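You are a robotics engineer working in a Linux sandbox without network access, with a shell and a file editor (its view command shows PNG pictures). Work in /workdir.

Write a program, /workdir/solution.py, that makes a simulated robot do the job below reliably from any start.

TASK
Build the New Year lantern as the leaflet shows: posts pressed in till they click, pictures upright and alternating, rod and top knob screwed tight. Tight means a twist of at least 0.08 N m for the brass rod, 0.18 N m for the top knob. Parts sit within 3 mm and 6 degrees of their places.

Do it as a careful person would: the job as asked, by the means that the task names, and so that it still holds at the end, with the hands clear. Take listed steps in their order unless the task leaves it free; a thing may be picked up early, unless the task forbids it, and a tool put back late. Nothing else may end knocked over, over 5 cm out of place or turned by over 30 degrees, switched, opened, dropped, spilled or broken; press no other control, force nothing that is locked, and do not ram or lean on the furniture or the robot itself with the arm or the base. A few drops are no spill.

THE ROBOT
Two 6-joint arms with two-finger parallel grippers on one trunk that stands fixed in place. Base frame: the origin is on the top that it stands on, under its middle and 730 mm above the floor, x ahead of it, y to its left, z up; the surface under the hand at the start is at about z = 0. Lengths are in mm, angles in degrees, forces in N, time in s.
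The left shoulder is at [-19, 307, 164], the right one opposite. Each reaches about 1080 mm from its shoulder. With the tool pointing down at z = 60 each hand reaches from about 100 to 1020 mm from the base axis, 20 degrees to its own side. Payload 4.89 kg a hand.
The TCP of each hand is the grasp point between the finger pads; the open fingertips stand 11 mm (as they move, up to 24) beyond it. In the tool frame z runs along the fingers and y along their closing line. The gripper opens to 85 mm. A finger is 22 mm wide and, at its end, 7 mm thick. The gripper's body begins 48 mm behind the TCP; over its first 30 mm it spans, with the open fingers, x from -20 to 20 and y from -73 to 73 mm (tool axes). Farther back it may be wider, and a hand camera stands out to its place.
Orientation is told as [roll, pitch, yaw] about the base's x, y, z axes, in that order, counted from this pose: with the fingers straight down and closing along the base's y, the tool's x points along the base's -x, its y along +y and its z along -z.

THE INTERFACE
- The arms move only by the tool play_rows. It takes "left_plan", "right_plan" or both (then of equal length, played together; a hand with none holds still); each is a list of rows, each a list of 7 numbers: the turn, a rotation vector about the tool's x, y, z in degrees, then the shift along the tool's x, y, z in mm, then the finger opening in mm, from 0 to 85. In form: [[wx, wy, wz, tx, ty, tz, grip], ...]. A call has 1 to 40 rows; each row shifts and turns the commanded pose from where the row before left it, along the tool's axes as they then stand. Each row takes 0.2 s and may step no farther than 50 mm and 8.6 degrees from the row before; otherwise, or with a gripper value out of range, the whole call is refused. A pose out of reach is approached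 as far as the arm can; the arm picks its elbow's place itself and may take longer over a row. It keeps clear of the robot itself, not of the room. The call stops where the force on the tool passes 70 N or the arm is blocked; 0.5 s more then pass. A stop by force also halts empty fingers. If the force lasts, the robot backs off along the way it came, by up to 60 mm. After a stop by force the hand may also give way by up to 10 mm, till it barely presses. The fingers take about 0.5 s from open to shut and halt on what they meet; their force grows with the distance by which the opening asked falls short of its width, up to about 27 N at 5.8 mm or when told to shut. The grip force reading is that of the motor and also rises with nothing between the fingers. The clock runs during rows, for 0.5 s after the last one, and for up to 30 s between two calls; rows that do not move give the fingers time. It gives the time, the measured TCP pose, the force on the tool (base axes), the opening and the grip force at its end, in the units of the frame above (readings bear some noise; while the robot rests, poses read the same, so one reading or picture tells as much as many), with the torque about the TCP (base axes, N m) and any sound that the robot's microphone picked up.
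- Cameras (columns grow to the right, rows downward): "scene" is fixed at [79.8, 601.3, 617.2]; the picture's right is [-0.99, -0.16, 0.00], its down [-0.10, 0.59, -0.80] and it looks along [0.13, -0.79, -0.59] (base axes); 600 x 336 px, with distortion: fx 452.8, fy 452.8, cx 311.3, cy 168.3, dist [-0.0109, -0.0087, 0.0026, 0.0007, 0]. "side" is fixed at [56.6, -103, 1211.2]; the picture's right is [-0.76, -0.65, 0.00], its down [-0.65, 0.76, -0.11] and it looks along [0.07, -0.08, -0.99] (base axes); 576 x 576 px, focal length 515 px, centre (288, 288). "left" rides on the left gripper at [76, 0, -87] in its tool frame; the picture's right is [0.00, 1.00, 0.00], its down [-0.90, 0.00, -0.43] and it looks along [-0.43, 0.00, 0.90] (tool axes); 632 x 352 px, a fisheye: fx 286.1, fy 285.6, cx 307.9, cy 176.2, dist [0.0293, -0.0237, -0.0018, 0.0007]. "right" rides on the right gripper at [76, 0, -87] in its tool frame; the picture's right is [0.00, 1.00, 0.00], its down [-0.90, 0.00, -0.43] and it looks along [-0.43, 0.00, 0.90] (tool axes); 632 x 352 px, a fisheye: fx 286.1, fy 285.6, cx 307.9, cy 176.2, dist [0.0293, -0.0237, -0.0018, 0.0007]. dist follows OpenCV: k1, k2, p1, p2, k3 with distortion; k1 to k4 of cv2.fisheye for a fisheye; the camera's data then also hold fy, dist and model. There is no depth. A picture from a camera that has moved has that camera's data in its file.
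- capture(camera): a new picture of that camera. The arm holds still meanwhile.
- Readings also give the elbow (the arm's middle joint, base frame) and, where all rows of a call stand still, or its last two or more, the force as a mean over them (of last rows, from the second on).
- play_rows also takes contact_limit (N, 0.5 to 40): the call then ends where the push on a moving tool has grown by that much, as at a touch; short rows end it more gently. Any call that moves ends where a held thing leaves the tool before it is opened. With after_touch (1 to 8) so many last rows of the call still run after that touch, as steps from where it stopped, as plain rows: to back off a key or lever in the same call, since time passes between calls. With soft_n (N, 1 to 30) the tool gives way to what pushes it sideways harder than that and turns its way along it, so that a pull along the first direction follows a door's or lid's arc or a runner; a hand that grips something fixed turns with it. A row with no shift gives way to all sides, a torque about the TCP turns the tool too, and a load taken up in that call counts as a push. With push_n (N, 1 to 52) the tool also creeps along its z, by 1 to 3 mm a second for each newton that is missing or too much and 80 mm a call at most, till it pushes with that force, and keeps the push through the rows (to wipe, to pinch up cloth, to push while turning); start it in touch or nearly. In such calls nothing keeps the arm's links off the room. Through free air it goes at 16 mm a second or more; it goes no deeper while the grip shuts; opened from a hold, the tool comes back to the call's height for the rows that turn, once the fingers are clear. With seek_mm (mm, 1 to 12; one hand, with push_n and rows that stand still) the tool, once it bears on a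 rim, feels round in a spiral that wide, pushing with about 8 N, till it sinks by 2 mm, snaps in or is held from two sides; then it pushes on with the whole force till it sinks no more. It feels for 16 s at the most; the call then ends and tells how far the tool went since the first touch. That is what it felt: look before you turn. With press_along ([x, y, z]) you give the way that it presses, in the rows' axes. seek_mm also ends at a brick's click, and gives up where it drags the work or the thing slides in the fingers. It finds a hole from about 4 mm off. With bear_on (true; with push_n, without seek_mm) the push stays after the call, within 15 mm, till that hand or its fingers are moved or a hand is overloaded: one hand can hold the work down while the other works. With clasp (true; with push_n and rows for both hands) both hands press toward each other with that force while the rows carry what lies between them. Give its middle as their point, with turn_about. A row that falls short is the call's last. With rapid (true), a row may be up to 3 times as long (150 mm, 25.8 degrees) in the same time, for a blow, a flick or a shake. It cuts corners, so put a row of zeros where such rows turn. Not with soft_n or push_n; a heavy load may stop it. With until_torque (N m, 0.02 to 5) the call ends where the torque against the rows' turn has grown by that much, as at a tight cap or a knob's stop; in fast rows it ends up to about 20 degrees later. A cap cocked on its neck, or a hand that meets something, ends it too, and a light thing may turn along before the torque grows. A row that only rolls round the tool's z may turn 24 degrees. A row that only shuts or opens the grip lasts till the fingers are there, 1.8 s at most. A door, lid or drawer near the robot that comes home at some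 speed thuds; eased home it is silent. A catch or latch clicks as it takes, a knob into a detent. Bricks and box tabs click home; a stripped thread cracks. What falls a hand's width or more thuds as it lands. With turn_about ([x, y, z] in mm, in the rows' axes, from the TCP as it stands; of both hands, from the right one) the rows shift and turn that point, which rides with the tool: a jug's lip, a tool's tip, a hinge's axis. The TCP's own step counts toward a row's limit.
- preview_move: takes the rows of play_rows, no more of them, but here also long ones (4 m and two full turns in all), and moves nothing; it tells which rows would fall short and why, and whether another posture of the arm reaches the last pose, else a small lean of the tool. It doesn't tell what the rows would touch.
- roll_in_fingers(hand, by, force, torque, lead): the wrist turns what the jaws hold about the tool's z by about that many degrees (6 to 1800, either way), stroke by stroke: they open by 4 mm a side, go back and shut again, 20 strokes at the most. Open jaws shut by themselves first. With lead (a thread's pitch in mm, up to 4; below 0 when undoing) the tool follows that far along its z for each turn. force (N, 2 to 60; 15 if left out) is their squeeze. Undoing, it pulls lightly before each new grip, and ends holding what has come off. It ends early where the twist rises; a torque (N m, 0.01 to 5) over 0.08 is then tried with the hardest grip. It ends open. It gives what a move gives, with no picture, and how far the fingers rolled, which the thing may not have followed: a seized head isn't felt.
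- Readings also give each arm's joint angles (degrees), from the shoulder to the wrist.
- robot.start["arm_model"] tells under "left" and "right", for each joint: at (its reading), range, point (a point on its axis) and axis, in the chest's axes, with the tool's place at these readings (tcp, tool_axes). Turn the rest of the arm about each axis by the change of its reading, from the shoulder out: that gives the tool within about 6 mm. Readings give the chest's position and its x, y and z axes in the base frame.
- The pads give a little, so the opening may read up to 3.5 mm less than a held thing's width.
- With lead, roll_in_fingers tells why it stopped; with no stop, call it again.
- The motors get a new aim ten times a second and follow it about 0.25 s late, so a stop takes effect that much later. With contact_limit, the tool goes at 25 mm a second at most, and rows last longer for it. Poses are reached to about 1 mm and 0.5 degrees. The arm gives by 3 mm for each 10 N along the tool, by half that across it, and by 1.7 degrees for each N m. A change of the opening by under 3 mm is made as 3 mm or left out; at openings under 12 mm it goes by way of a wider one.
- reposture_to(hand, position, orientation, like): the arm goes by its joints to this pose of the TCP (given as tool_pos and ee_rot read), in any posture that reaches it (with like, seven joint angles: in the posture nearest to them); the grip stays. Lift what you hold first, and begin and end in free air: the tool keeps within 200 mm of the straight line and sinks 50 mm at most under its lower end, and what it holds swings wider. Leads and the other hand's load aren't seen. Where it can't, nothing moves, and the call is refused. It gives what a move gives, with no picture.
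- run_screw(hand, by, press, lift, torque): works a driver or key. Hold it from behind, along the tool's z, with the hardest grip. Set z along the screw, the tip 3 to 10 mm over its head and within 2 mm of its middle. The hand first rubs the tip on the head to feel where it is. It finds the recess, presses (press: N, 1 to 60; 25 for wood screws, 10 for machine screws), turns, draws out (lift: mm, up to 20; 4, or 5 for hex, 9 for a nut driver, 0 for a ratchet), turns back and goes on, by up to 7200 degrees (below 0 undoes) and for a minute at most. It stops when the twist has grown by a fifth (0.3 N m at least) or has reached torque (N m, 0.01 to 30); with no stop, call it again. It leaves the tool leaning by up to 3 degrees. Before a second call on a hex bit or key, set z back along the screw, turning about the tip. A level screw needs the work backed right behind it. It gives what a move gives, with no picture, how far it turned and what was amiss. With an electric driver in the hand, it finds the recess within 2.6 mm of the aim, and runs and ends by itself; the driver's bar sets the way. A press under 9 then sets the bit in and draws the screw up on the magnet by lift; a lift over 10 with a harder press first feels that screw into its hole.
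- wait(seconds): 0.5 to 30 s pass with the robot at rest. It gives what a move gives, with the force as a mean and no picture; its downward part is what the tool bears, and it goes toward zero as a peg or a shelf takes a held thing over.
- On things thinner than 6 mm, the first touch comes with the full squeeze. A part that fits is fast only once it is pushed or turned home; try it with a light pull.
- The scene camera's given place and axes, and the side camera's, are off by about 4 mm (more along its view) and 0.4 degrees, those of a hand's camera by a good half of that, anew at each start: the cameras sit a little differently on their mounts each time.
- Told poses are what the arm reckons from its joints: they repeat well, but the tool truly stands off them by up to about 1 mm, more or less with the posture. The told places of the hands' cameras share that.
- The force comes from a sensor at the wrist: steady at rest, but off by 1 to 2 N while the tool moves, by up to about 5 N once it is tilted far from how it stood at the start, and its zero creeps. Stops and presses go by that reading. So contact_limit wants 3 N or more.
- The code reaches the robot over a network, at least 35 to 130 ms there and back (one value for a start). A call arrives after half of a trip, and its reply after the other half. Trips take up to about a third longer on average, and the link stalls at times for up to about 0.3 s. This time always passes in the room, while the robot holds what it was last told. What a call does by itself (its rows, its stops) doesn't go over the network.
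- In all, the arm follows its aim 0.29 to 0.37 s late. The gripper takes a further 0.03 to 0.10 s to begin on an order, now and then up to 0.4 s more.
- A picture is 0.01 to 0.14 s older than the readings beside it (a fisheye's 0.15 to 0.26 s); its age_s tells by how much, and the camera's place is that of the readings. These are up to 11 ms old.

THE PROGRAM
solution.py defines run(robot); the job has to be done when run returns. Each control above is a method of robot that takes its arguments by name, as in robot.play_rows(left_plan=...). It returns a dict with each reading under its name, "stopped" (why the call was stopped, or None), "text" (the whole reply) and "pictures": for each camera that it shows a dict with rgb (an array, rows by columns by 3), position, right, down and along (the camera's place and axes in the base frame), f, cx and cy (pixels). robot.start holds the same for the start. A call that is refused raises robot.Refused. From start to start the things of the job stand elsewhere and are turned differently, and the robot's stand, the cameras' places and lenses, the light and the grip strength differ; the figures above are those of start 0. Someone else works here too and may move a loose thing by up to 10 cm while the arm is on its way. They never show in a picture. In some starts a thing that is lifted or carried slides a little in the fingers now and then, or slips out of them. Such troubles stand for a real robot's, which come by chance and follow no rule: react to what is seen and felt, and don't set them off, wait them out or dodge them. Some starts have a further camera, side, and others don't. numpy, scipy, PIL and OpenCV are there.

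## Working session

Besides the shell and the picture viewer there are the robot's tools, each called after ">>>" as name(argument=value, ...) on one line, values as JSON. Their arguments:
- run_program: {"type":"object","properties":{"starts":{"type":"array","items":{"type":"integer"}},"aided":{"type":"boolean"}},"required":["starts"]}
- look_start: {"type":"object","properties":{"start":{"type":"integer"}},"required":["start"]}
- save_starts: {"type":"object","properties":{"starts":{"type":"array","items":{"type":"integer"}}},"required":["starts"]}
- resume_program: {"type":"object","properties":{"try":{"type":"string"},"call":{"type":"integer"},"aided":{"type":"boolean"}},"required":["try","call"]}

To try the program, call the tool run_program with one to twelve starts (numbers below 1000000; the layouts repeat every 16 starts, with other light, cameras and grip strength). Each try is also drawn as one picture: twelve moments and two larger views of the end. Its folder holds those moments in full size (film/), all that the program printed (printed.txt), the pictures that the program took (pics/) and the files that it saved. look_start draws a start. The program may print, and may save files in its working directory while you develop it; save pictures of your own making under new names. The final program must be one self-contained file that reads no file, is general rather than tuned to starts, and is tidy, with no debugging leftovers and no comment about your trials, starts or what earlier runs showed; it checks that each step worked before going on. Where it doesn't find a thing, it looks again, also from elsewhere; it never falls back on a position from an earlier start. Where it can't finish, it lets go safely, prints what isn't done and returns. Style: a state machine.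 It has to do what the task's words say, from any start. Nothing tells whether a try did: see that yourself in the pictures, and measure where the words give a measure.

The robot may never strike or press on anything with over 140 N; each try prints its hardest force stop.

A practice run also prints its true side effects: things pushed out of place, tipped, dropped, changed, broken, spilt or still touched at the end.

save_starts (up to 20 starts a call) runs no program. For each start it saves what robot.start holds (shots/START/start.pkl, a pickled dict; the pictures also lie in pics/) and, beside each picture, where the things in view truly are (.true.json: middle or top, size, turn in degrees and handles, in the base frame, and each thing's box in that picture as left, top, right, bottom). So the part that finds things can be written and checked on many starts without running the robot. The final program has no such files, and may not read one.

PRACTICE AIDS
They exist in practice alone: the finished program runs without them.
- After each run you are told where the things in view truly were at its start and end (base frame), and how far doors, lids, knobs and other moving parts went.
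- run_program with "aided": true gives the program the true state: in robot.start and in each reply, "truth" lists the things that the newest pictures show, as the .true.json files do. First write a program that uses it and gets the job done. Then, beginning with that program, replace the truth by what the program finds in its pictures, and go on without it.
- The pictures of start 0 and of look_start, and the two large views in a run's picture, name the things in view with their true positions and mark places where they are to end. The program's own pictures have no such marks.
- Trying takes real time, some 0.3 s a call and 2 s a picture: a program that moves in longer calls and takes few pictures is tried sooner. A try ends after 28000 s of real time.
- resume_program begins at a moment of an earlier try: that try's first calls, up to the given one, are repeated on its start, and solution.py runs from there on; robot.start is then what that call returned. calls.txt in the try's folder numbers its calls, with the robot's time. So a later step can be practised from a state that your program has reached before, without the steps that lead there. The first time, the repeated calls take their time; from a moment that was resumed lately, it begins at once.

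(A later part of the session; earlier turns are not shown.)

```bash
cd /workdir; cat src/h_hand.py src/g_plan.py
```

```text
# ---------------------------------------------------------------- handling the parts

NUDGES = [reach * heading(40 * reach + 360 * k / count)
          for reach, count in ((0.7, 6), (1.4, 6), (2.2, 9), (3.1, 12)) for k in range(count)]
SLIDES = np.linspace(0 * UP, -20 * UP, 21)
HOVER = 24.0


class Hand:
    """Takes, fits, presses and screws the parts."""

    def __init__(self, arm, eye, planner):
        self.arm, self.eye, self.planner, self.world = arm, eye, planner, arm.world
        self.doubt = 1.0

    def go(self, tool):
        try:
            self.arm.travel(tool)
        except Trouble as trouble:
            self.planner.failed += [] if isinstance(trouble, Missing) else [tool]
            raise

    def approach(self, thing, grip, way_in):
        """Brings the open fingers near the thing and measures it from there; a pane is not looked at edge-on."""
        arm, eye, near = self.arm, self.eye, thing.pose @ grip.tool + BACK_OFF * way_in
        arm.opening = grip.opening
        if thing.kind in PANES and grip.width < 10:
            room, asides = arm.room(), [near + side * near.R[:, 1] + 10 * UP for side in (-62, 62, -40, 40, -25, 25)]
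            near = next((tool for tool in asides if np.all(room(joints_for(tool)) > (10, 6, 4))), near)
        self.go(near)
        view = eye.snap()
        if thing.holder is None:
            turns = range(-6, 7, 2) if (thing.kind.fold or thing.pose.tilt > 15) and not thing.just_found else (0,)
            eye.confirm(view, thing, disc(3 if thing.just_found else 16, 1.25), turns)
            return
        eye.confirm(view, thing.holder, disc(12, 1.5), (-4, -2, 0, 2, 4))
        play = thing.kind in PANES
        along_slot = np.outer(np.linspace(-12, 12, 25) * play, thing.pose.R[:, 0])
        eye.confirm(view, thing, along_slot, slack=vec(3, 0.4, 0, 0.5, 0.1, 0.3) * play)

    def close_on(self, thing, grip, way_in):
        """Closes the fingers on a thing that has just been measured."""
        arm, tool = self.arm, thing.pose @ grip.tool
        arm.ease(tool + (BACK_OFF - 8) * way_in)
        if not arm.line(tool, 5, contact_limit=5) and norm(arm.tool.p - tool.p) > 1.5:
            arm.shift(BACK_OFF / 2 * way_in, 10)
            self.planner.failed.append(tool + 5 * UP)
            raise Missing(thing, "cannot be reached as it seemed")
        arm.set_fingers(grip.width - 3.5 if thing.kind is TUBE else 0)
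        note("grasp", thing, grip, arm)
        if not max(arm.opening + 0.6, 0.85 * grip.width - 2) < arm.gap < grip.width + 3:
            arm.set_fingers(grip.opening)
            arm.shift(BACK_OFF * way_in, 15)
            raise Missing(thing, "is not between the fingers")

    def take(self, thing, grip, way_in):
        """Measures a thing, grips it and lifts it free."""
        arm = self.arm
        self.approach(thing, grip, way_in)
        lift, self.doubt = self.planner.lift(thing), 1.0 if thing.pose.tilt < 4 else 2.5
        self.close_on(thing, grip, way_in)
        meant, found = grip.tool.inverse(), arm.tool.inverse() @ thing.pose
        swivel = turn(rotvec_of(found.R @ meant.R.T) * (0, 1, 0))
        thing.put(arm.tool @ Pose((found.p[0], meant.p[1], found.p[2]), swivel @ meant.R), arm)
        arm.held, arm.grip = thing, grip
        arm.least_gap = max(arm.opening + 0.25 * (arm.gap - arm.opening), arm.gap - 3)
        lifted = arm.aim + lift * UP
        if not arm.line(lifted, 10):
            arm.line(lifted + 20 * UP, 10)

    def let_go(self, pose, holder=None):
        thing, self.arm.held = self.arm.held, None
        thing.put(pose, holder)
        self.arm.set_fingers(self.arm.grip.opening)

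    def draw_back(self):
        """Lifts the hand, with what it holds, out of whatever it may be in, but no farther than to a touch."""
        arm = self.arm
        arm.aim = arm.tool
        if not arm.held and arm.gap > arm.opening + 1:
            arm.set_fingers(arm.gap + 10)
        if arm.room()(arm.joints)[0] < 15:
            arm.shift((self.planner.lift(arm.held) if arm.held else 40) * UP, 5, contact_limit=8)

    def tow(self, holder, tow):
        """Slides a holder over the table."""
        arm = self.arm
        self.approach(tow.handle, tow.grip, tow.way_in)
        self.close_on(tow.handle, tow.grip, tow.way_in)
        hold = holder.pose.inverse() @ arm.tool
        tools = [holder.pose @ tow.path[0].inverse() @ pose @ hold for pose in tow.path]
        arm.play([a.towards(b, k / 4) for a, b in zip(tools, tools[1:]) for k in (1, 2, 3, 4)], contact_limit=10)
        pose = arm.tool @ hold.inverse()
        holder.put(flat(pose.p, pose.yaw))
        arm.set_fingers(tow.grip.opening)
        arm.shift(BACK_OFF * UP, 12)
        self.eye.confirm(self.eye.snap(), holder, disc(14, 1.5), range(-6, 7, 2))

    def measure_held(self, view, gauged=False):
        """Finds how the held thing sits in the fingers; where the view doesn't tell, it sits as it was taken."""
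        thing, doubt = self.arm.held, self.doubt
        taken, height = thing.seat, thing.pose.p[2]
        turns, twist = (np.arange(-15, 16, 1.5), 2) if thing.kind is ROOF else ((0,), 0.5 * bool(thing.kind.fold))
        slides = SLIDES if doubt == 1 else disc(20, 1.5)[:, :2] @ self.arm.tool.R[:, ::2].T
        slid = not gauged and self.eye.measure([view], thing, slides, turns, doubt * vec(0.3, 0.3, 3, 0.2, 0.2, twist))
        if not slid or thing.pose.p[2] > height - 2.5 and doubt == 1:
            thing.seat = taken
            self.eye.measure([view], thing, disc(0), turns, doubt * vec(0.8, 0.8, 0.2, 0.3, 0.3, twist))

    def gauge(self, pose):
        """Touches the held thing down at a pose that lies on a known surface, which tells how far it hangs down."""
        arm, tool = self.arm, self.tool_for(pose)
        arm.ease(tool + (arm.aim.p[2] - tool.p[2]) * UP)
        above = arm.aim
        self.lower(tool, limit=4, beyond=6)
        arm.held.put(arm.held.pose + (pose.p[2] - arm.held.pose.p[2]) * UP, arm)
        arm.line(above, 10)

    def tool_for(self, pose):
        """The tool pose that holds the held thing at this pose."""
        return pose @ self.arm.held.seat.inverse()

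    def lower(self, tool, gates=(), limit=5.0, beyond=1.5):
        """Goes straight down to the tool pose, slowly past the gates; gives the height at which a touch stopped it."""
        heights, z = [], self.arm.aim.p[2] - tool.p[2]
        while z > -beyond:
            z = max(-beyond, z - np.clip(np.abs(z - vec(gates, 0)).min() - 4, 1.2, 4.8))
            heights.append(z)
        self.arm.play([tool + z * UP for z in heights], contact_limit=limit)
        note("lower", self.arm, tool)
        return self.arm.tool.p[2] - tool.p[2]

    def feel_in(self, goal, gates, beyond, within):
        """Lowers the held thing to its goal, and feels round where it catches on a rim. Gives the tool pose there."""
        arm, caught = self.arm, math.inf
        tool = centre = self.tool_for(goal)
        stretch = vec(2, 0.8, 0) if arm.held.kind in PANES else 1.0
        while True:
            left = self.lower(tool, vec(gates, caught), beyond=beyond)
            if left < max(within, min(gates, default=0) - 3.5):
                return tool
            if left < caught - 3:
                caught, centre, nudges = left, tool, list(NUDGES)
            if not nudges:
                raise Trouble(f"the {arm.held.kind.name} does not go in")
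            tool = centre + goal.R @ (nudges.pop(0) * stretch)
            arm.play([arm.aim + 3 * UP] + 2 * [tool + (caught + 3) * UP])

    def press(self, top, force):
        """Presses straight down on a point with the shut fingertips; tells whether it snapped."""
        arm = self.arm
        merit = self.planner.judge(0, ())
        tools = [Pose(top + fingertip(0) * UP, tool_axes(yaw)) for yaw in range(0, 360, 15)]
        tool = max(tools, key=lambda at: merit([at + z * UP for z in (12, 30, 50)]) - at.gap_to(arm.tool)[1] / 400)
        arm.opening, arm.snapped = 0.0, False
        self.go(tool + 30 * UP)
        arm.ease(tool + 8 * UP)
        self.lower(tool, limit=6, beyond=12)
        for push in (force * 0.5, force * 0.75, force):
            if not arm.snapped:
                arm.play([arm.aim] * 8, push_n=push)
        arm.line(tool + 45 * UP, 15)
        return arm.snapped

    def screw(self, torque):
        """Turns what is between the fingers, and leaves them open; tells whether it came this tight."""
        arm = self.arm
        for _ in range(5):
            arm.reply = arm.robot.roll_in_fingers(hand="right", by=1080, force=15, torque=torque, lead=1.25)
            arm.aim, arm.opening = arm.tool, min(arm.gap, 85.0)
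            note("screw", arm)
            why = arm.reply["stopped"] or ""
            if "torque asked for" in why or "nothing" in why:
                return "torque asked for" in why
        return False


# ---------------------------------------------------------------- choosing grips

PAD = np.array([(x, 0, z) for x in np.linspace(-11, 11, 12) for z in np.linspace(-36, 0, 19)])
ANY_YAW = [flat((0, 0), yaw) for yaw in range(0, 360, 15)]
ANY_LEAN = (0, 15, -15, 30, -30, 45, -45, -60)
SIDE_LEANS = (45, -45, 60, -60, 30, -30, 0)
TOW_LEANS = (0, -25, 25, -40, 40, -50, 50)
COMFORT = vec(7, 14, 12)
BACK_OFF = 55.0
# The rack's slots are open at their ends, so a pane can only turn the rack on the spot or pull it along its length.
PANE_STEPS = (flat((0, 16)), flat((0, -16)), flat((0, 0), 10), flat((0, 0), -10))
ALL_STEPS = (*PANE_STEPS, flat((16, 0)), flat((-16, 0)))


def lengthwise(kind, *heights):
    """Places along a part that lies, named by their heights on it when it stands."""
    return [flat((kind.height / 2 - z, 0), yaw) for z in heights for yaw in (0, 180)]


def crosswise(*ys):
    return [flat((0, y), yaw) for y in ys for yaw in (-90, 90)]


# How to take a part that rests so: its width there, the heights between which the pads lie, the places and leans
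# of the hand, and how much wider than the part the fingers open.
Hold = collections.namedtuple("Hold", "kinds width low top places leans spare rest", defaults=[Pose()])
HOLDS = [
    Hold([BASE], 8, 27.5, 37, ANY_YAW, ANY_LEAN, 26),
    Hold([ROD], 14, 118, 155, ANY_YAW, ANY_LEAN[:-1], 18),
    Hold([RING], 58, 1.5, 10, ANY_YAW, (-60, -66, -54, 0, 30, -30), 18),
    Hold([TUBE], 55, 32, 70, ANY_YAW, (-60, -66, -54, 45, 55, 0, 25, -25, -42), 20),
    Hold([POST], 14, 68, 101, ANY_YAW, ANY_LEAN[:-1], 14),
    Hold([CROWN], 34.6, 1.5, 10, [side_place(k) @ turned for k in range(6) for turned in ANY_YAW[::12]],
         (-33, 33, -42, 42, -24, 24), 14),
    Hold(PANES, 4, 105, 126, ANY_YAW[::12], (-20, 20, -28, 28, -36, 36, -45, 45), 11),
    Hold([ROOF], 33, 44.5, 56, ANY_YAW, ANY_LEAN, 20),
    Hold([JADE], 30, 1.5, 10, ANY_YAW, ANY_LEAN, 20),
    Hold([KNOB], 28, 2, 16, ANY_YAW, ANY_LEAN, 20),
    Hold([STAND], 78, 3, 20, crosswise(-74, 74), TOW_LEANS, 7),
    Hold([RACK], 62, 10, 30, crosswise(-72, -36, 0, 36, 72), TOW_LEANS, 16)]
FALLEN_HOLDS = [
    Hold([ROD], 14, 1.2, 10, lengthwise(ROD, 95), SIDE_LEANS, 14, ROD.lying),
    Hold([TUBE], 55, 15.5, 32, lengthwise(TUBE, 45), SIDE_LEANS, 20, TUBE.lying),
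    Hold([POST], 14, 1.2, 10, lengthwise(POST, 84, 55, 28), SIDE_LEANS, 14, POST.lying),
    Hold([KNOB], 28, 2, 18, lengthwise(KNOB, 18, 8), SIDE_LEANS, 20, KNOB.lying),
    Hold(PANES, 52, 0.5, 4, lengthwise(BLOSSOM, 95, 63, 118), SIDE_LEANS, 14, BLOSSOM.lying),
    Hold(PANES, 4, 36, 52, lengthwise(BLOSSOM, 105, 70), SIDE_LEANS, 14, ON_EDGE)]

Grip = collections.namedtuple("Grip", "tool width opening cost")
Move = collections.namedtuple("Move", "grip goal way_in way_out merit")
Tow = collections.namedtuple("Tow", "handle grip way_in path")


def tow_path(start, steps, linked, lack):
    """A short chain of linked poses, made of these steps, to one that lacks nothing; or None."""
    queue, seen = [(0, 0, 0, [start], None)], {(0, 0, 0)}
    while queue and len(seen) < 3000:
        *_, cost, path, last = heapq.heappop(queue)
        for step in steps:
            pose = path[-1] @ step
            cell = tuple(np.rint(vec((pose.p - start.p)[:2], wrap(pose.yaw - start.yaw)) / 10))
            fresh = cell not in seen
            seen.add(cell)
            if fresh and linked(path[-1], pose):
                spent, left = cost + (1 if step is last else 3), lack(pose)
                if left <= 0:
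                    return path + [pose]
                heapq.heappush(queue, (spent + left / 10, len(seen), spent, path + [pose], step))
    return None


def pinch(place, low, top, lean, width):
    """The tool pose whose pads reach down to low and have the place in the middle of what they touch below top."""
    axes = tool_axes(place.yaw, lean)
    pad = (PAD + fingertip(width) * UP) @ axes.T
    floor = pad[:, 2].min()
    touching = pad[pad[:, 2] < floor + top - low]
    return Pose(vec(place.p[:2] - touching[:, :2].mean(0), low - floor), axes)


def symmetries(kind):
    return ANY_YAW[::len(ANY_YAW) // kind.fold] if kind.fold else ANY_YAW


@functools.cache
def upright_grips(kind):
    """The ways to take a part that stands upright, as tool poses in its own frame."""
    return [Grip(pinch(place, hold.low, hold.top, lean, hold.width), hold.width, hold.width + hold.spare, 0.04 * rank)
            for hold in HOLDS if kind in hold.kinds for place in hold.places for rank, lean in enumerate(hold.leans)]


@functools.cache
def fallen_grips(kind):
    """The same for a part that has fallen over."""
    grips = []
    for hold in (hold for hold in FALLEN_HOLDS if kind in hold.kinds):
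        for (spot, place), (rank, lean) in itertools.product(enumerate(hold.places), enumerate(hold.leans)):
            tool = hold.rest.inverse() @ pinch(place, hold.low, hold.top, lean, hold.width)
            if solid_gaps(placed(tool, HAND_BODY), kind.blocks).min() > 3:
                grips += [Grip(turned @ tool, hold.width, hold.width + hold.spare, 0.04 * rank + 0.12 * (spot // 2))
                          for turned in symmetries(kind)]
    return grips


def from_above(tool, grip):
    """Whether the hand points down, with its fingers about level and clear of the table."""
    if tool.R[2, 2] > -0.3 or abs(tool.R[2, 1]) > 0.5:
        return False
    corner = vec(-11, -grip.opening / 2 - 7) @ np.abs(tool.R[2, :2]) + fingertip(grip.width) * tool.R[2, 2]
    return tool.p[2] + corner > 0.2


def grips_on(thing):
    pose, kind = thing.pose, thing.kind
    grips = upright_grips(kind) * (pose.tilt < 75) + fallen_grips(kind) * (pose.tilt > 15)
    return [grip for grip in grips if from_above(pose @ grip.tool, grip)]


def pose_key(pose):
    return np.rint(np.append(pose.p, 100 * pose.R) + 0.123).astype(int).tobytes()


def alike(a, b):
    return norm(a.p - b.p) < 25 and np.trace(a.R.T @ b.R) > 2.94


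class Planner:
    """Chooses how to take a thing so that it can also be put where it has to go."""

    def __init__(self, arm, world):
        self.arm, self.world = arm, world
        self.failed = []

    def judge(self, opening, ignore):
        """A function that tells how comfortably the hand gets through some tool poses; below 0 it doesn't."""
        room, known = self.world.room(opening, ignore=ignore), {}
        low, high = self.world.swing_range(self.arm.joints[0], ignore)

        def comfort(tool):
            key = pose_key(tool)
            if key not in known:
                q = joints_for(tool)
                barred = q is None or not low < q[0] < high or any(alike(tool, bad) for bad in self.failed)
                known[key] = -1.0 if barred else float(np.min((room(q) - (0.5, 2, 0)) / COMFORT))
            return known[key]

        def merit(tools):
            values = []
            for tool in tools:
                values.append(min(comfort(tool), 2.0))
                if values[-1] < 0:
                    return -1.0
            return min(*values, 1.0) + 0.15 * np.mean(values)

        return merit

    @staticmethod
    def way(tool, merit, up):
        """The merit of going straight up from the tool pose and of the better way to back off, and that way."""
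        straight = [tool + z * UP for z in np.linspace(5, up, 2 + int(up / 45))]
        if joints_for(tool - 4 * UP) is None or merit(straight) < 0:
            return -1.0, UP
        return max(((merit(straight + [tool + along * s for s in (BACK_OFF / 2, BACK_OFF)]), along)
                    for along in (UP, -tool.R[:, 2])), key=lambda pair: pair[0])

    def lift(self, thing):
        """How far a thing has to go straight up to come free of what it stands in or on."""
        points, solids = np.vstack([thing.points, thing.pose.p]), self.world.known(self.world.group(thing))
        under = footprint_gaps(points, solids, nearest=False) < 0
        return 20 + (solids[:, 8] - points[:, 2:])[under].max(initial=0)

    def judges(self, thing, grips):
        return {opening: self.judge(opening, self.world.group(thing)) for opening in {grip.opening for grip in grips}}

    def placings(self, thing, goals, rise, upright, grips):
        """The moves that bring the thing, once held, down from rise above one of the goals; the best first."""
        judges, known, moves = self.judges(thing, grips), {}, []
        for grip, goal in itertools.product(grips, goals):
            tool, merit = goal @ grip.tool, judges[grip.opening]
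            if not from_above(tool, grip) or upright and tool.R[2, 2] > -0.999:
                continue
            key = (grip.opening, pose_key(tool))
            if key not in known:
                value, way_out = self.way(tool, merit, rise)
                if upright and value >= 0:
                    rolled = [Pose(tool.p + 5 * UP, yawed(angle) @ tool.R) for angle in range(-100, 101, 20)]
                    value = min(value, merit(rolled))
                known[key] = (value - abs(joints_for(tool + 5 * UP)[6]) / 1200, way_out) if value >= 0 else None
            if known[key]:
                moves.append(Move(grip, goal, UP, known[key][1], max(0.0, known[key][0])))
        return sorted(moves, key=lambda move: -move.merit)

    def takings(self, thing):
        """The grips by which the thing can be lifted, each with its merit and the way to come at it."""
        grips, pose, lift = grips_on(thing), thing.pose, self.lift(thing)
        judges = self.judges(thing, grips)
        takings = [(grip, *self.way(pose @ grip.tool, judges[grip.opening], lift)) for grip in grips]
        return [taking for taking in takings if taking[1] >= 0]

    def in_reach(self, thing, holder, pose):
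        """Whether a thing could be lifted with ease, were its holder at this pose."""
        start = holder.pose
        holder.put(pose)
        merits = [merit for _, merit, _ in self.takings(thing)]
        holder.put(start)
        return max(merits, default=0) > 0.5

    def moves(self, thing, goals, rise, upright=False):
        """The moves that lift the thing and bring it down from rise above one of the goals; the best first."""
        if thing is self.arm.held:
            return self.placings(thing, goals, rise, upright, [self.arm.grip._replace(tool=thing.seat.inverse())])
        takings, moves = {grip: (merit, way_in) for grip, merit, way_in in self.takings(thing)}, []
        for move in self.placings(thing, goals, rise, upright, list(takings)):
            taking, way_in = takings[move.grip]
            merit = 0.7 * min(taking, move.merit) + 0.15 * (taking + move.merit)
            moves.append(move._replace(way_in=way_in, merit=merit * (1 - move.grip.cost)))
        return sorted(moves, key=lambda move: -move.merit)

    def reaches(self, tool, opening):
        """Whether there is a plain route from where the arm is to this tool pose."""
        return find_route(self.arm.joints, joints_for(tool), self.world.room(opening), tries=0) is not None

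    def passable(self, thing, moves, rise):
        """The best of the moves for which there are routes to the thing and with it to the goal, or None."""
        held, lift, rejected = thing is self.arm.held, self.lift(thing), []
        for move in moves:
            taking, giving = thing.pose @ move.grip.tool, move.goal @ move.grip.tool
            if len(rejected) > 24:
                break
            if any(alike(tool, bad) for bad in rejected for tool in (taking, giving)):
                continue
            room = self.world.room_holding(thing, move.grip.tool.inverse(), move.grip.width)
            lifted = self.arm.joints if held else joints_for(taking + lift * UP)
            if not held and not self.reaches(taking + BACK_OFF * move.way_in, move.grip.opening):
                rejected.append(taking)
            elif find_route(lifted, joints_for(giving + rise * UP), room, tries=0) is None:
                rejected.append(giving)
            else:
                return move
        return None

    def tow(self, holder, handles, lack, table_edge, ignore=()):
        """How to slide a holder by one of the handles to a pose that lacks nothing, were some things out of the way.

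        Where no one grip gets it there, this is the first leg of the way. None where there is no way.
        """
        start, group, opening = holder.pose, self.world.group(holder), upright_grips(handles[0].kind)[0].opening
        steps = ALL_STEPS if holder in handles else PANE_STEPS
        others = np.vstack([self.world.solids([*group, *ignore]), solid((0, 0), 0, 62), solid(ARM_BASE, 0, 85),
                            solid((300, table_edge - 470), 0, 0, (600, 500))])
        others = others[footprint_gaps(start.p[None], others, nearest=False)[0] < 420]
        rim = holder.kind.skin[holder.kind.skin[:, 2] == 0]
        least = min(6.0, footprint_gaps(start(rim), others).min() - 1)
        towing = self.judge(opening, [*group, *ignore])
        riders = np.vstack([holder.kind.blocks] + [rider.solids(rider.seat) for rider in group[1:]])

        def clear(_, pose):
            return footprint_gaps(pose(rim), others).min() >= least

        def holds(tow, pose):
            tool = pose @ start.inverse() @ tow.handle.pose @ tow.grip.tool
            return (towing([tool, tool + BACK_OFF * UP]) >= 0 and
                    solid_gaps(arm_balls(chain(joints_for(tool))[0]), solids_at(pose, riders)).min() > 2)

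        def path_by(tows):
            linked = lambda a, b: clear(a, b) and any(holds(tow, b) and holds(tow, a) for tow in tows)
            return tow_path(start, steps, linked, lack)

        def reached(tow):
            return ignore or self.reaches(tow.handle.pose @ tow.grip.tool + BACK_OFF * tow.way_in, opening)

        def leg(tow, path):
            return tow._replace(path=list(itertools.takewhile(functools.partial(holds, tow), path)))

        free, rated = tow_path(start, steps, clear, lack), []
        for handle in handles if free else ():
            taking = self.judge(opening, [handle, *ignore])
            for grip in grips_on(handle):
                merit, way_in = self.way(handle.pose @ grip.tool, taking, 10)
                tow = Tow(handle, grip, way_in, None)
                rated.append((merit, merit + holds(tow, free[-1]) - norm(handle.pose.p - start.p) / 400, tow))
        takeable = [tow for merit, _, tow in sorted(rated, key=lambda entry: -entry[1]) if merit >= 0]
        for tow in filter(reached, takeable[:10 if steps is PANE_STEPS else 3]):
            path = path_by([tow])
            if path:
                return tow._replace(path=path)
        path = takeable and steps is ALL_STEPS and path_by([tow for *_, tow in rated])
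        legs = sorted((leg(tow, path) for tow in takeable if path), key=lambda tow: -len(tow.path))
        return next((tow for tow in legs if len(tow.path) > 1 and reached(tow)), None)
```

>>> run_program(starts=[16,17,21,22,23,24,26,27,28,29,30,31], aided=true)

```text
start 16: the program ran to its end; ended at 1443 s after 453 calls; force stops 0; side effects: none; picture: runs/035_start16/film.png
truly, at the start (base frame, mm): lantern base middle [122.0, -184.0, 19.0], turned -47.0 degrees; light ring middle [448.0, -590.0, 10.0], turned -169.0 degrees; shade tube middle [398.0, 117.0, 35.0], turned -174.0 degrees; lantern crown middle [388.0, -148.0, 5.0], turned -35.0 degrees; blossom pane middle [166.0, 166.0, 69.0], turned 34.0 degrees; blossom pane middle [187.0, 136.0, 69.0], turned 34.0 degrees; blossom pane middle [207.0, 106.0, 69.0], turned 34.0 degrees; bamboo pane middle [227.0, 77.0, 69.0], turned 34.0 degrees; bamboo pane middle [248.0, 47.0, 69.0], turned 34.0 degrees; bamboo pane middle [268.0, 17.0, 69.0], turned 34.0 degrees; lantern roof middle [416.0, -399.0, 28.0], turned -89.0 degrees; jade ring middle [210.0, -594.0, 5.0], turned -27.0 degrees; brass rod middle [247.0, -509.0, 92.0], turned 172.0 degrees; lantern post middle [242.0, -385.0, 69.0], turned 172.0 degrees; lantern post middle [237.0, -425.0, 69.0], turned 172.0 degrees; lantern post middle [231.0, -464.0, 69.0], turned 172.0 degrees
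truly, at the end (base frame, mm): lantern base middle [600.0, -528.0, 19.0], turned 72.0 degrees; light ring middle [600.0, -529.0, 36.0], turned 157.0 degrees; shade tube middle [601.0, -529.0, 71.0], turned 48.0 degrees; lantern crown middle [600.0, -529.0, 121.0], turned -168.0 degrees; blossom pane middle [543.0, -510.0, 77.0], turned -108.0 degrees; blossom pane middle [645.0, -488.0, 77.0], turned 132.0 degrees; blossom pane middle [612.0, -588.0, 77.0], turned 12.0 degrees; bamboo pane middle [555.0, -569.0, 77.0], turned -48.0 degrees; bamboo pane middle [587.0, -469.0, 77.0], turned 12.0 degrees; bamboo pane middle [658.0, -547.0, 77.0], turned -108.0 degrees; lantern roof middle [599.0, -528.0, 154.0], turned -168.0 degrees; jade ring middle [600.0, -528.0, 187.0], turned -134.0 degrees; brass rod middle [600.0, -528.0, 114.0], turned 148.0 degrees; lantern post middle [668.0, -514.0, 74.0], turned -94.0 degrees; lantern post middle [622.0, -462.0, 74.0], turned 12.0 degrees; lantern post middle [646.0, -581.0, 74.0], turned 133.0 degrees
 372. -576.    0.] z [  1.  -2. -10.] merit 1.24 w 28
[418 1229s]   see top knob ok q 0.94 tone 0.99 moved [ 1.8 -0.2  0. ] 0.0 
[421 1235s]   grasp top knob gap 27.6 F [0.9 0.8 0.2] off [ 0.1 -0.8  0.2]
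[422 1236s] bring cpu 91
[424 1240s]   see top knob ok q 0.53 tone 0.83 moved [ 0.3 -0.4 -0.7] -0.0 
[424 1240s]   see top knob ok q 0.54 tone 0.72 moved [ 0.5 -0.7 -0.2] 0.0 
[425 1242s] fit cpu 91
[426 1246s]   stop: stopped in row 17 (right hand): LIM F [0.5 1.3 1.1] p [ 369.3 -571.6   28.8]
[426 1246s]   lower [ 0.3 -0.5 -0.1] F [0.5 1.3 1.1]
[428 1249s] check cpu 91
[429 1249s]   see top knob ok q 0.92 tone 0.99 moved [-0.5  0.1  0. ] -8.0 
[429 1249s] next_step cpu 91
[429 1249s] fetch cpu 92
[429 1249s]   move top knob [ 371.5 -575.9    0. ] z [  0.   0. -10.] to [ 599.5 -528.6  199.4] z [  0.   0. -10.] merit 1.30 w 28
[431 1253s]   see top knob ok q 0.86 tone 1.0 moved [0.5 0.2 0. ] 0.0 
[434 1259s]   grasp top knob gap 27.6 F [0.2 0.8 0.8] off [0.  0.  0.1]
[435 1260s] bring cpu 92
[437 1267s]   see top knob ok q 0.72 tone 0.8 moved [ 0.1 -0.3 -0.6] 0.0 
[437 1267s]   see top knob ok q 0.72 tone 0.8 moved [-0.2 -0.1 -0.1] 0.0 
[437 1267s]   see base ok q 0.80 tone None moved [0.6 0.1 0. ] 0.1 err [ 0.1 -0.6 -0.5] yaw 1 tilt 0.0/0
[439 1272s]   stop: stopped in row 12 (right hand): LIM F [-0.3  0.4  0.3] p [ 604.8 -520.4  227.5]
[439 1272s]   lower [0.  0.8 0.1] F [-0.3  0.4  0.3]
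[441 1275s]   see top knob ok q 0.68 tone 0.81 moved [ 0.3 -0.  -0.1] 0.0 
[444 1279s] fit cpu 92
[445 1281s]   stop: stopped in row 6 (right hand): LIM F [-1.1  2.9 -0.5] p [ 599.6 -528.   226.4]
[445 1281s]   lower [-0.5  0.4  0.1] F [-1.1  2.9 -0.5]
[445 1281s] tighten cpu 92
[446 1343s]   screw None [ 600.8 -528.3  225.1] {'right_torque': [-0.12, 0.05, 0.01], 'right_finger_gap': 40.7, 'fingers rolled': 1040.0}
[447 1404s]   screw None [ 599.7 -528.3  223.4] {'right_torque': [-0.08, 0.01, 0.01], 'right_finger_gap': 40.7, 'fingers rolled': 900.0}
[448 1437s]   screw the twist at the wrist rose to the torque asked for [ 599.9 -528.   223.4] {'right_torque': [-0.06, -0.03, 0.0], 'right_finger_gap': 40.7, 'fingers rolled': 205.0}
[450 1441s] check cpu 92
[451 1441s]   see base ok q 0.78 tone None moved [-0.8  0.5  0. ] -0.6 err [-0.7 -0.1 -0.5] yaw 0 tilt 0.0/0
[451 1441s]   see top knob ok q 0.86 tone 0.94 moved [-0.   0.4  1.7] 0.0 
[451 1441s]   check top knob True 1.7
[451 1441s] next_step cpu 93
[451 1441s] tidy cpu 93
[451 1441s] finish cpu 93
The lantern is built.

start 17: the program ran to its end; ended at 1721 s after 662 calls; force stops 0; side effects: none; picture: runs/035_start17/film.png
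truly, at the start (base frame, mm): lantern base middle [378.0, -373.0, 19.0], turned 102.0 degrees; light ring middle [361.0, -788.0, 10.0], turned -98.0 degrees; shade tube middle [191.0, -41.0, 35.0], turned 0.0 degrees; lantern crown middle [405.0, 0.0, 5.0], turned -49.0 degrees; blossom pane middle [150.0, -109.0, 69.0], turned 1.0 degrees; blossom pane middle [150.0, -145.0, 69.0], turned 1.0 degrees; blossom pane middle [151.0, -181.0, 69.0], turned 1.0 degrees; bamboo pane middle [151.0, -217.0, 69.0], turned 1.0 degrees; bamboo pane middle [153.0, -251.0, 69.0], turned 1.0 degrees; bamboo pane middle [236.0, -290.0, 29.0], turned -180.0 degrees; lantern roof middle [428.0, -627.0, 28.0], turned -89.0 degrees; jade ring middle [112.0, -766.0, 5.0], turned -8.0 degrees; brass rod middle [172.0, -697.0, 92.0], turned 168.0 degrees; lantern post middle [174.0, -573.0, 69.0], turned 168.0 degrees; lantern post middle [166.0, -612.0, 69.0], turned 168.0 degrees; lantern post middle [158.0, -652.0, 69.0], turned 168.0 degrees
truly, at the end (base frame, mm): lantern base middle [417.0, -360.0, 19.0], turned 41.0 degrees; light ring middle [418.0, -360.0, 36.0], turned -13.0 degrees; shade tube middle [417.0, -360.0, 71.0], turned -99.0 degrees; lantern crown middle [418.0, -361.0, 121.0], turned 101.0 degrees; blossom pane middle [377.0, -315.0, 77.0], turned 41.0 degrees; blossom pane middle [398.0, -418.0, 77.0], turned -19.0 degrees; blossom pane middle [477.0, -349.0, 77.0], turned 101.0 degrees; bamboo pane middle [457.0, -406.0, 77.0], turned 42.0 degrees; bamboo pane middle [358.0, -372.0, 77.0], turned -79.0 degrees; bamboo pane middle [436.0, -303.0, 77.0], turned 162.0 degrees; lantern roof middle [418.0, -361.0, 154.0], turned -139.0 degrees; jade ring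 middle [417.0, -361.0, 187.0], turned -27.0 degrees; brass rod middle [417.0, -360.0, 114.0], turned 167.0 degrees; lantern post middle [431.0, -429.0, 74.0], turned 22.0 degrees; lantern post middle [364.0, -406.0, 74.0], turned 82.0 degrees; lantern post middle [404.0, -292.0, 74.0], turned 87.0 degrees
 0.75 at [ 304.9 -361.7   13.7] z [0.3 1.  0. ] 
[621 1631s]   cand top knob 0.82 q 0.42 tone 0.69 at [ 301.2 -363.3   13.7] z [-0.6 -0.8  0. ] 
[627 1644s]   cand top knob 1.12 q 0.63 tone 0.78 at [ 305.  -362.    13.7] z [ 1.  -0.3  0. ] 
[627 1644s]   cand top knob 1.12 q 0.63 tone 0.78 at [ 305.  -362.    13.7] z [ 1.  -0.3  0. ] 
[627 1644s]   cand top knob 1.00 q 0.70 tone 0.79 at [ 305.7 -361.8   12.8] z [ 1.  -0.2  0.1] 
[627 1644s] resume cpu 164
[627 1644s] next_step cpu 164
[627 1644s] unblock cpu 164
Trouble: the top knob cannot be taken as it seems to lie.
[627 1644s] recover cpu 164
[627 1644s] search cpu 164
[633 1656s]   cand top knob 1.17 q 0.66 tone 0.79 at [ 304.7 -361.9   13.7] z [ 1.  -0.2  0. ] 
[633 1656s]   cand top knob 0.96 q 0.68 tone 0.78 at [ 305.5 -362.    13.1] z [ 1.  -0.2  0.1] 
[633 1656s]   cand top knob 0.94 q 0.45 tone 0.77 at [ 304.7 -361.9   13.7] z [0.3 1.  0. ] 
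[639 1668s]   cand top knob 1.17 q 0.66 tone 0.8 at [ 305.1 -361.9   13.7] z [ 1.  -0.2  0. ] 
[639 1668s]   cand top knob 1.16 q 0.65 tone 0.8 at [ 305.1 -361.8   13.7] z [ 1.  -0.2  0. ] 
[639 1668s]   cand top knob 1.02 q 0.71 tone 0.8 at [ 305.8 -361.8   13.3] z [ 1.  -0.2  0.1] 
[639 1668s] resume cpu 168
[639 1668s] next_step cpu 168
[639 1668s] unblock cpu 168
Trouble: the top knob cannot be taken as it seems to lie.
[639 1668s] recover cpu 168
[639 1668s] search cpu 168
[645 1680s]   cand top knob 1.17 q 0.66 tone 0.79 at [ 304.7 -362.3   13.7] z [ 1.  -0.3  0. ] 
[645 1680s]   cand top knob 0.89 q 0.36 tone 0.8 at [ 301.6 -361.3   13.7] z [0.7 0.7 0. ] 
[645 1680s]   cand top knob 0.81 q 0.45 tone 0.67 at [ 300.4 -362.2   13.7] z [-0.8 -0.6  0. ] 
[651 1693s]   cand top knob 1.09 q 0.60 tone 0.79 at [ 305.  -361.9   13.7] z [ 1.  -0.2  0. ] 
[651 1693s]   cand top knob 1.09 q 0.60 tone 0.79 at [ 305.  -362.    13.7] z [ 1.  -0.2  0. ] 
[651 1693s]   cand top knob 1.00 q 0.68 tone 0.8 at [ 305.7 -361.9   13.6] z [ 1.  -0.2  0.1] 
[651 1693s] resume cpu 173
[651 1693s] next_step cpu 173
[651 1693s] unblock cpu 173
Trouble: the top knob cannot be taken as it seems to lie.
[651 1693s] recover cpu 173
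[651 1693s] resume cpu 173
[651 1693s] tidy cpu 173
[653 1699s]   see rack ok q 0.63 tone 0.86 moved [-1.3  0.6  0. ] -0.1 
[656 1706s]   grasp rack gap 64.1 F [1.2 1.1 0.6] off [ 0.1 -0.1 -0.1]
[660 1717s]   see rack ok q 0.66 tone 0.82 moved [-2.3 11.9  0. ] -0.3 
[660 1717s] tidy cpu 173
[660 1717s] finish cpu 173
Not done: the top knob is not in place.

start 21: the program ran to its end; ended at 1626 s after 581 calls; force stops 0; side effects: none; picture: runs/035_start21/film.png
truly, at the start (base frame, mm): lantern base middle [294.0, -530.0, 19.0], turned -10.0 degrees; light ring middle [229.0, -952.0, 10.0], turned -7.0 degrees; shade tube middle [69.0, -171.0, 35.0], turned -102.0 degrees; lantern crown middle [507.0, -210.0, 5.0], turned -42.0 degrees; blossom pane middle [231.0, -151.0, 69.0], turned -5.0 degrees; blossom pane middle [227.0, -187.0, 69.0], turned -5.0 degrees; blossom pane middle [224.0, -223.0, 69.0], turned -5.0 degrees; bamboo pane middle [221.0, -259.0, 69.0], turned -5.0 degrees; bamboo pane middle [217.0, -295.0, 69.0], turned -5.0 degrees; bamboo pane middle [214.0, -331.0, 69.0], turned -5.0 degrees; lantern roof middle [391.0, -758.0, 28.0], turned -96.0 degrees; jade ring middle [478.0, -942.0, 5.0], turned 12.0 degrees; brass rod middle [150.0, -810.0, 92.0], turned -179.0 degrees; lantern post middle [127.0, -688.0, 69.0], turned -179.0 degrees; lantern post middle [128.0, -728.0, 69.0], turned -179.0 degrees; lantern post middle [128.0, -768.0, 69.0], turned -179.0 degrees
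truly, at the end (base frame, mm): lantern base middle [408.0, -539.0, 19.0], turned -131.0 degrees; light ring middle [408.0, -538.0, 36.0], turned 117.0 degrees; shade tube middle [408.0, -538.0, 71.0], turned -173.0 degrees; lantern crown middle [409.0, -539.0, 121.0], turned -12.0 degrees; blossom pane middle [351.0, -558.0, 77.0], turned -72.0 degrees; blossom pane middle [421.0, -479.0, 77.0], turned -12.0 degrees; blossom pane middle [453.0, -579.0, 77.0], turned 48.0 degrees; bamboo pane middle [396.0, -598.0, 77.0], turned -11.0 degrees; bamboo pane middle [466.0, -520.0, 77.0], turned -71.0 degrees; bamboo pane middle [362.0, -499.0, 77.0], turned 49.0 degrees; lantern roof middle [408.0, -539.0, 154.0], turned 169.0 degrees; jade ring middle [408.0, -539.0, 187.0], turned -28.0 degrees; brass rod middle [408.0, -539.0, 114.0], turned 147.0 degrees; lantern post middle [477.0, -553.0, 74.0], turned 139.0 degrees; lantern post middle [386.0, -472.0, 74.0], turned 63.0 degrees; lantern post middle [362.0, -591.0, 74.0], turned 19.0 degrees
ob 0.51 q 0.91 tone None at [ 248.2 -206.2   13.7] z [-0.6 -0.8  0. ] 
[540 1535s]   cand top knob 0.50 q 0.92 tone None at [ 256.3 -236.9    8.4] z [-0.   1.  -0.1] 
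[546 1547s]   cand top knob 0.89 q 0.89 tone None at [ 247.  -194.     7.6] z [-0.8 -0.6 -0.2] 
[546 1547s]   cand top knob 0.55 q 0.61 tone None at [ 250.6 -198.7    5.8] z [-0.8 -0.6 -0.1] 
[546 1547s]   cand top knob 0.39 q 0.72 tone 0.17 at [ 256.2 -236.5   13.7] z [ 0. -1.  0.] 
[546 1547s] resume cpu 163
[546 1547s] next_step cpu 163
[546 1547s] unblock cpu 163
Trouble: the top knob cannot be taken as it seems to lie.
[546 1547s] recover cpu 163
[546 1547s] search cpu 163
[552 1560s]   cand top knob 0.67 q 0.86 tone 0.56 at [ 250.  -119.4   13.7] z [0.8 0.6 0. ] 
[552 1560s]   cand top knob 0.62 q 1.00 tone None at [ 245.2 -134.7   10.5] z [-0.6 -0.8 -0.2] 
[552 1560s]   cand top knob 0.61 q 1.00 tone None at [ 244.9 -133.5   11. ] z [-0.6 -0.8 -0.2] 
[558 1574s]   cand top knob 0.55 q 0.55 tone 0.24 at [ 251.5 -120.8   10.2] z [0.8 0.5 0.2] 
[558 1574s]   cand top knob 0.49 q 0.73 tone 0.25 at [251.2 -88.8  13.7] z [0.6 0.8 0. ] 
[558 1574s]   cand top knob 0.36 q 0.59 tone 0.26 at [ 253.  -125.2   13.7] z [0.7 0.7 0. ] 
[558 1574s] resume cpu 165
[558 1574s] next_step cpu 165
[558 1574s] unblock cpu 165
Trouble: the top knob cannot be taken as it seems to lie.
[558 1574s] recover cpu 165
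[558 1574s] search cpu 165
[564 1586s]   cand top knob 0.74 q 0.65 tone 0.33 at [ 250.8 -116.8    6.1] z [0.9 0.5 0.1] 
[564 1586s]   cand top knob 0.71 q 0.86 tone 0.49 at [ 253.4 -160.7   13.7] z [0.6 0.8 0. ] 
[564 1586s]   cand top knob 0.63 q 0.69 tone 0.42 at [ 249.2 -112.2   13.7] z [1. 0. 0.] 
[570 1600s]   cand top knob 0.55 q 0.64 tone 0.14 at [ 253.1 -119.7    9.2] z [0.9 0.4 0.2] 
[570 1600s]   cand top knob 0.43 q 0.83 tone None at [ 248.6 -134.8   13.7] z [-0.4 -0.9  0. ] 
[570 1600s]   cand top knob 0.42 q 0.80 tone None at [ 247.  -143.2   11.2] z [-0.7 -0.5  0.5] 
[570 1600s] resume cpu 168
[570 1600s] next_step cpu 168
[570 1600s] unblock cpu 168
Trouble: the top knob cannot be taken as it seems to lie.
[570 1600s] recover cpu 168
[570 1600s] resume cpu 168
[570 1600s] tidy cpu 168
[572 1605s]   see rack ok q 0.63 tone 0.99 moved [ 1.2 13.6  0. ] -0.2 
[575 1613s]   grasp rack gap 64.0 F [-0.6  1.2  0.9] off [-0.   0.  -0.3]
[579 1622s]   see rack ok q 0.66 tone 0.92 moved [0.4 4.2 0. ] -0.4 
[579 1622s] tidy cpu 168
[579 1622s] finish cpu 168
Not done: the top knob is not in place.

start 22: the program ran to its end; ended at 1361 s after 412 calls; force stops 0; side effects: none; picture: runs/035_start22/film.png
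truly, at the start (base frame, mm): lantern base middle [308.0, -433.0, 19.0], turned 6.0 degrees; light ring middle [159.0, -917.0, 10.0], turned -95.0 degrees; shade tube middle [21.0, -292.0, 35.0], turned -141.0 degrees; lantern crown middle [421.0, -212.0, 5.0], turned 93.0 degrees; blossom pane middle [225.0, -130.0, 69.0], turned 0.0 degrees; blossom pane middle [225.0, -166.0, 69.0], turned 0.0 degrees; blossom pane middle [225.0, -202.0, 69.0], turned 0.0 degrees; bamboo pane middle [225.0, -238.0, 69.0], turned 0.0 degrees; bamboo pane middle [225.0, -274.0, 69.0], turned 0.0 degrees; bamboo pane middle [225.0, -310.0, 69.0], turned 0.0 degrees; lantern roof middle [428.0, -677.0, 28.0], turned -90.0 degrees; jade ring middle [495.0, -816.0, 5.0], turned -88.0 degrees; brass rod middle [266.0, -750.0, 92.0], turned -163.0 degrees; lantern post middle [210.0, -640.0, 69.0], turned -163.0 degrees; lantern post middle [221.0, -678.0, 69.0], turned -163.0 degrees; lantern post middle [233.0, -717.0, 69.0], turned -163.0 degrees
truly, at the end (base frame, mm): lantern base middle [429.0, -430.0, 19.0], turned -113.0 degrees; light ring middle [429.0, -430.0, 36.0], turned 47.0 degrees; shade tube middle [429.0, -430.0, 71.0], turned 49.0 degrees; lantern crown middle [429.0, -430.0, 121.0], turned -53.0 degrees; blossom pane middle [437.0, -490.0, 77.0], turned 8.0 degrees; blossom pane middle [373.0, -406.0, 77.0], turned -113.0 degrees; blossom pane middle [477.0, -393.0, 77.0], turned -53.0 degrees; bamboo pane middle [422.0, -370.0, 77.0], turned 7.0 degrees; bamboo pane middle [381.0, -467.0, 77.0], turned -53.0 degrees; bamboo pane middle [484.0, -454.0, 77.0], turned -113.0 degrees; lantern roof middle [429.0, -430.0, 154.0], turned -173.0 degrees; jade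 ring middle [428.0, -430.0, 187.0], turned -111.0 degrees; brass rod middle [429.0, -430.0, 114.0], turned 167.0 degrees; lantern post middle [401.0, -494.0, 74.0], turned 126.0 degrees; lantern post middle [359.0, -438.0, 74.0], turned 52.0 degrees; lantern post middle [471.0, -486.0, 74.0], turned 67.0 degrees
 tilt 0.0/0
[372 1126s]   see jade ring ok q 0.95 tone 0.88 moved [-0.8  0.6  1.4] -0.0 err [-0.1 -0.1  1.4] yaw 0 tilt 0.5/0
[372 1126s]   check jade ring True 1.4
[372 1126s] next_step cpu 104
[372 1126s] fetch cpu 105
[372 1126s]   move top knob [  34. -786.    0.] z [  0.   0. -10.] to [ 428.7 -430.7  199.4] z [  0.   0. -10.] merit 1.30 w 28
[374 1131s]   see top knob ok q 0.83 tone 1.0 moved [1.6 1.2 0. ] 0.0 
[377 1138s]   grasp top knob gap 27.5 F [0.1 0.3 0.6] off [-0.6  0.2  0.5]
[378 1140s] bring cpu 105
[380 1147s]   see top knob ok q 0.71 tone 0.79 moved [ 0.3  0.  -1.1] -0.0 
[380 1147s]   see top knob ok q 0.68 tone 0.79 moved [-0.3  0.4 -0.1] -0.0 
[380 1147s]   see base ok q 0.79 tone None moved [ 0.2 -0.   0. ] 0.0 err [-0.1 -0.8 -0.5] yaw 1 tilt 0.0/0
[382 1152s]   stop: stopped in row 12 (right hand): LIM F [-0.2  0.3  1.3] p [ 431.9 -423.2  228.4]
[382 1152s]   lower [ 0.5 -0.4  0.2] F [-0.2  0.3  1.3]
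[384 1154s]   see top knob ok q 0.68 tone 0.76 moved [ 0.4 -0.  -0.1] -0.0 
[385 1156s] fit cpu 105
[386 1158s]   stop: stopped in row 6 (right hand): LIM F [0.3 0.9 0.8] p [ 428.  -429.9  226.9]
[386 1158s]   lower [ 0.2  0.7 -0.3] F [0.3 0.9 0.8]
[386 1158s] tighten cpu 105
[387 1224s]   screw None [ 428.9 -430.2  223. ] {'right_torque': [-0.02, 0.01, 0.01], 'right_finger_gap': 41.5, 'fingers rolled': 1050.0}
[388 1287s]   screw None [ 428.7 -430.   219.8] {'right_torque': [-0.03, 0.06, 0.02], 'right_finger_gap': 41.5, 'fingers rolled': 900.0}
[389 1321s]   screw the twist at the wrist rose to the torque asked for [ 428.8 -430.1  218.9] {'right_torque': [0.07, 0.06, 0.01], 'right_finger_gap': 42.5, 'fingers rolled': 201.0}
[391 1325s] check cpu 106
[392 1325s]   see base ok q 0.74 tone None moved [-0.3  0.2  0. ] -0.2 err [-0.4 -0.5 -0.5] yaw 0 tilt 0.0/0
[392 1325s]   see top knob ok q 0.85 tone 0.92 moved [0.1 1.  1.2] 0.0 
[392 1325s]   check top knob True 1.2
[392 1325s] next_step cpu 106
[392 1325s] tidy cpu 106
[394 1329s]   see rack ok q 0.65 tone 0.59 moved [ 1.1 13.   0. ] 0.1 
[397 1336s]   grasp rack gap 63.9 F [ 1.2 -0.9  1.3] off [0.2 0.3 0.1]
[401 1344s]   see rack ok q 0.49 tone 0.96 moved [ 1.6 -0.2  0. ] -0.7 
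[401 1344s] tidy cpu 106
[403 1345s]   see rack ok q 0.59 tone 0.99 moved [-0.3  0.3  0. ] 0.6 
[406 1352s]   grasp rack gap 63.9 F [ 1.5 -1.3  1.5] off [-0.1  0.1 -0.1]
[410 1357s]   see rack ok q 0.61 tone 1.0 moved [ 0.1 -0.3  0. ] 0.5 
[410 1357s] tidy cpu 107
[410 1357s] finish cpu 107
The lantern is built.

start 23: the program ran to its end; ended at 1596 s after 526 calls; force stops 0; side effects: none; picture: runs/035_start23/film.png
truly, at the start (base frame, mm): lantern base middle [162.0, -169.0, 19.0], turned 20.0 degrees; light ring middle [112.0, -548.0, 10.0], turned -140.0 degrees; shade tube middle [131.0, 196.0, 35.0], turned 132.0 degrees; lantern crown middle [420.0, -114.0, 5.0], turned 174.0 degrees; blossom pane middle [306.0, 193.0, 69.0], turned -10.0 degrees; blossom pane middle [299.0, 158.0, 69.0], turned -10.0 degrees; blossom pane middle [293.0, 122.0, 69.0], turned -10.0 degrees; bamboo pane middle [286.0, 87.0, 69.0], turned -10.0 degrees; bamboo pane middle [280.0, 51.0, 69.0], turned -10.0 degrees; bamboo pane middle [273.0, 16.0, 69.0], turned -10.0 degrees; lantern roof middle [434.0, -348.0, 28.0], turned -84.0 degrees; brass rod middle [240.0, -452.0, 92.0], turned -179.0 degrees; lantern post middle [215.0, -330.0, 69.0], turned -179.0 degrees; lantern post middle [216.0, -370.0, 69.0], turned -179.0 degrees; lantern post middle [217.0, -410.0, 69.0], turned -179.0 degrees; lantern post middle [259.0, -329.0, 69.0], turned -179.0 degrees
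truly, at the end (base frame, mm): lantern base middle [552.0, -527.0, 19.0], turned -42.0 degrees; light ring middle [551.0, -526.0, 36.0], turned -92.0 degrees; shade tube middle [551.0, -527.0, 71.0], turned 45.0 degrees; lantern crown middle [552.0, -527.0, 121.0], turned -102.0 degrees; blossom pane middle [511.0, -571.0, 77.0], turned -42.0 degrees; blossom pane middle [533.0, -469.0, 77.0], turned 18.0 degrees; blossom pane middle [611.0, -539.0, 77.0], turned -103.0 degrees; bamboo pane middle [592.0, -482.0, 77.0], turned -42.0 degrees; bamboo pane middle [570.0, -585.0, 77.0], turned 17.0 degrees; bamboo pane middle [493.0, -514.0, 77.0], turned -102.0 degrees; lantern roof middle [552.0, -527.0, 154.0], turned -162.0 degrees; jade ring middle [552.0, -526.0, 187.0], turned 20.0 degrees; brass rod middle [552.0, -527.0, 114.0], turned 166.0 degrees; lantern post middle [485.0, -548.0, 74.0], turned 63.0 degrees; lantern post middle [604.0, -574.0, 74.0], turned 89.0 degrees; lantern post middle [567.0, -458.0, 74.0], turned 95.0 degrees
d): LIM F [ 1.8 -2.3 -0.3] p [ 543.3 -535.3  215.8]
[492 1369s]   lower [ 0.5 -0.1  6.4] F [ 1.8 -2.3 -0.3]
[494 1372s] check cpu 109
[495 1372s]   see base ok q 0.86 tone None moved [-0.1  0.8  0. ] -0.2 err [ 0.2  0.3 -0.5] yaw -0 tilt 0.0/0
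[495 1372s]   see jade ring ok q 0.89 tone 1.0 moved [-0.3  0.   0. ] -0.0 err [-0.1  0.3  0. ] yaw 0 tilt 0.2/0
[495 1372s]   check jade ring True 0.0
[495 1372s] next_step cpu 109
[495 1372s] fetch cpu 110
[495 1372s]   move top knob [ 310. -538.    0.] z [  0.   0. -10.] to [ 552.2 -526.7  199.4] z [  0.   0. -10.] merit 1.30 w 28
[497 1379s]   see top knob ok q 0.81 tone 1.0 moved [1.2 3.8 0. ] 0.0 
[500 1385s]   grasp top knob gap 27.5 F [-0.4 -0.9  1.3] off [-0.2  0.2  0.1]
[501 1387s] bring cpu 110
[503 1393s]   see top knob ok q 0.88 tone 0.88 moved [ 0.3  0.1 -0.7] 0.0 
[503 1393s]   see top knob ok q 0.88 tone 0.91 moved [ 0.1  0.3 -0.1] -0.0 
[503 1393s]   see base ok q 0.74 tone None moved [ 1.3 -0.1  0. ] 0.2 err [ 1.5  0.1 -0.5] yaw 0 tilt 0.0/0
[505 1397s]   stop: stopped in row 12 (right hand): LIM F [-0.2 -0.5  1.5] p [ 556.4 -518.4  227.1]
[505 1397s]   lower [-0.6  1.1 -0.2] F [-0.2 -0.5  1.5]
[507 1399s]   see top knob ok q 0.78 tone 0.91 moved [-0.1  0.3 -0.1] -0.0 
[508 1401s] fit cpu 110
[509 1403s]   stop: stopped in row 6 (right hand): LIM F [0.2 0.5 0.7] p [ 553.2 -527.1  225.9]
[509 1403s]   lower [-0.1  0.1  0. ] F [0.2 0.5 0.7]
[509 1403s] tighten cpu 110
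[510 1467s]   screw None [ 552.9 -526.9  221.5] {'right_torque': [-0.01, -0.03, -0.02], 'right_finger_gap': 41.2, 'fingers rolled': 1050.0}
[511 1528s]   screw None [ 553.  -526.4  218.7] {'right_torque': [0.13, 0.0, -0.02], 'right_finger_gap': 41.2, 'fingers rolled': 900.0}
[512 1562s]   screw the twist at the wrist rose to the torque asked for [ 552.2 -526.4  218.3] {'right_torque': [0.06, -0.04, -0.03], 'right_finger_gap': 41.2, 'fingers rolled': 181.0}
[514 1565s] check cpu 110
[515 1565s]   see base ok q 0.72 tone None moved [-0.9  0.2  0. ] 0.0 err [ 0.6  0.4 -0.5] yaw 0 tilt 0.0/0
[515 1565s]   see top knob ok q 0.90 tone 0.93 moved [-0.5  0.3  2.1] -0.0 
[515 1565s]   check top knob True 2.1
[515 1565s] next_step cpu 111
[515 1565s] tidy cpu 111
[517 1573s]   see stand ok q 0.67 tone 0.9 moved [-2.  -0.6  0. ] 1.7 
[520 1580s]   grasp stand gap 76.0 F [-0.4 -0.4  0.6] off [0.1 0.4 0.3]
[524 1592s]   see stand ok q 0.61 tone 0.9 moved [ 0.8 -0.2  0. ] -0.4 
[524 1592s] tidy cpu 111
[524 1592s] finish cpu 111
The lantern is built.

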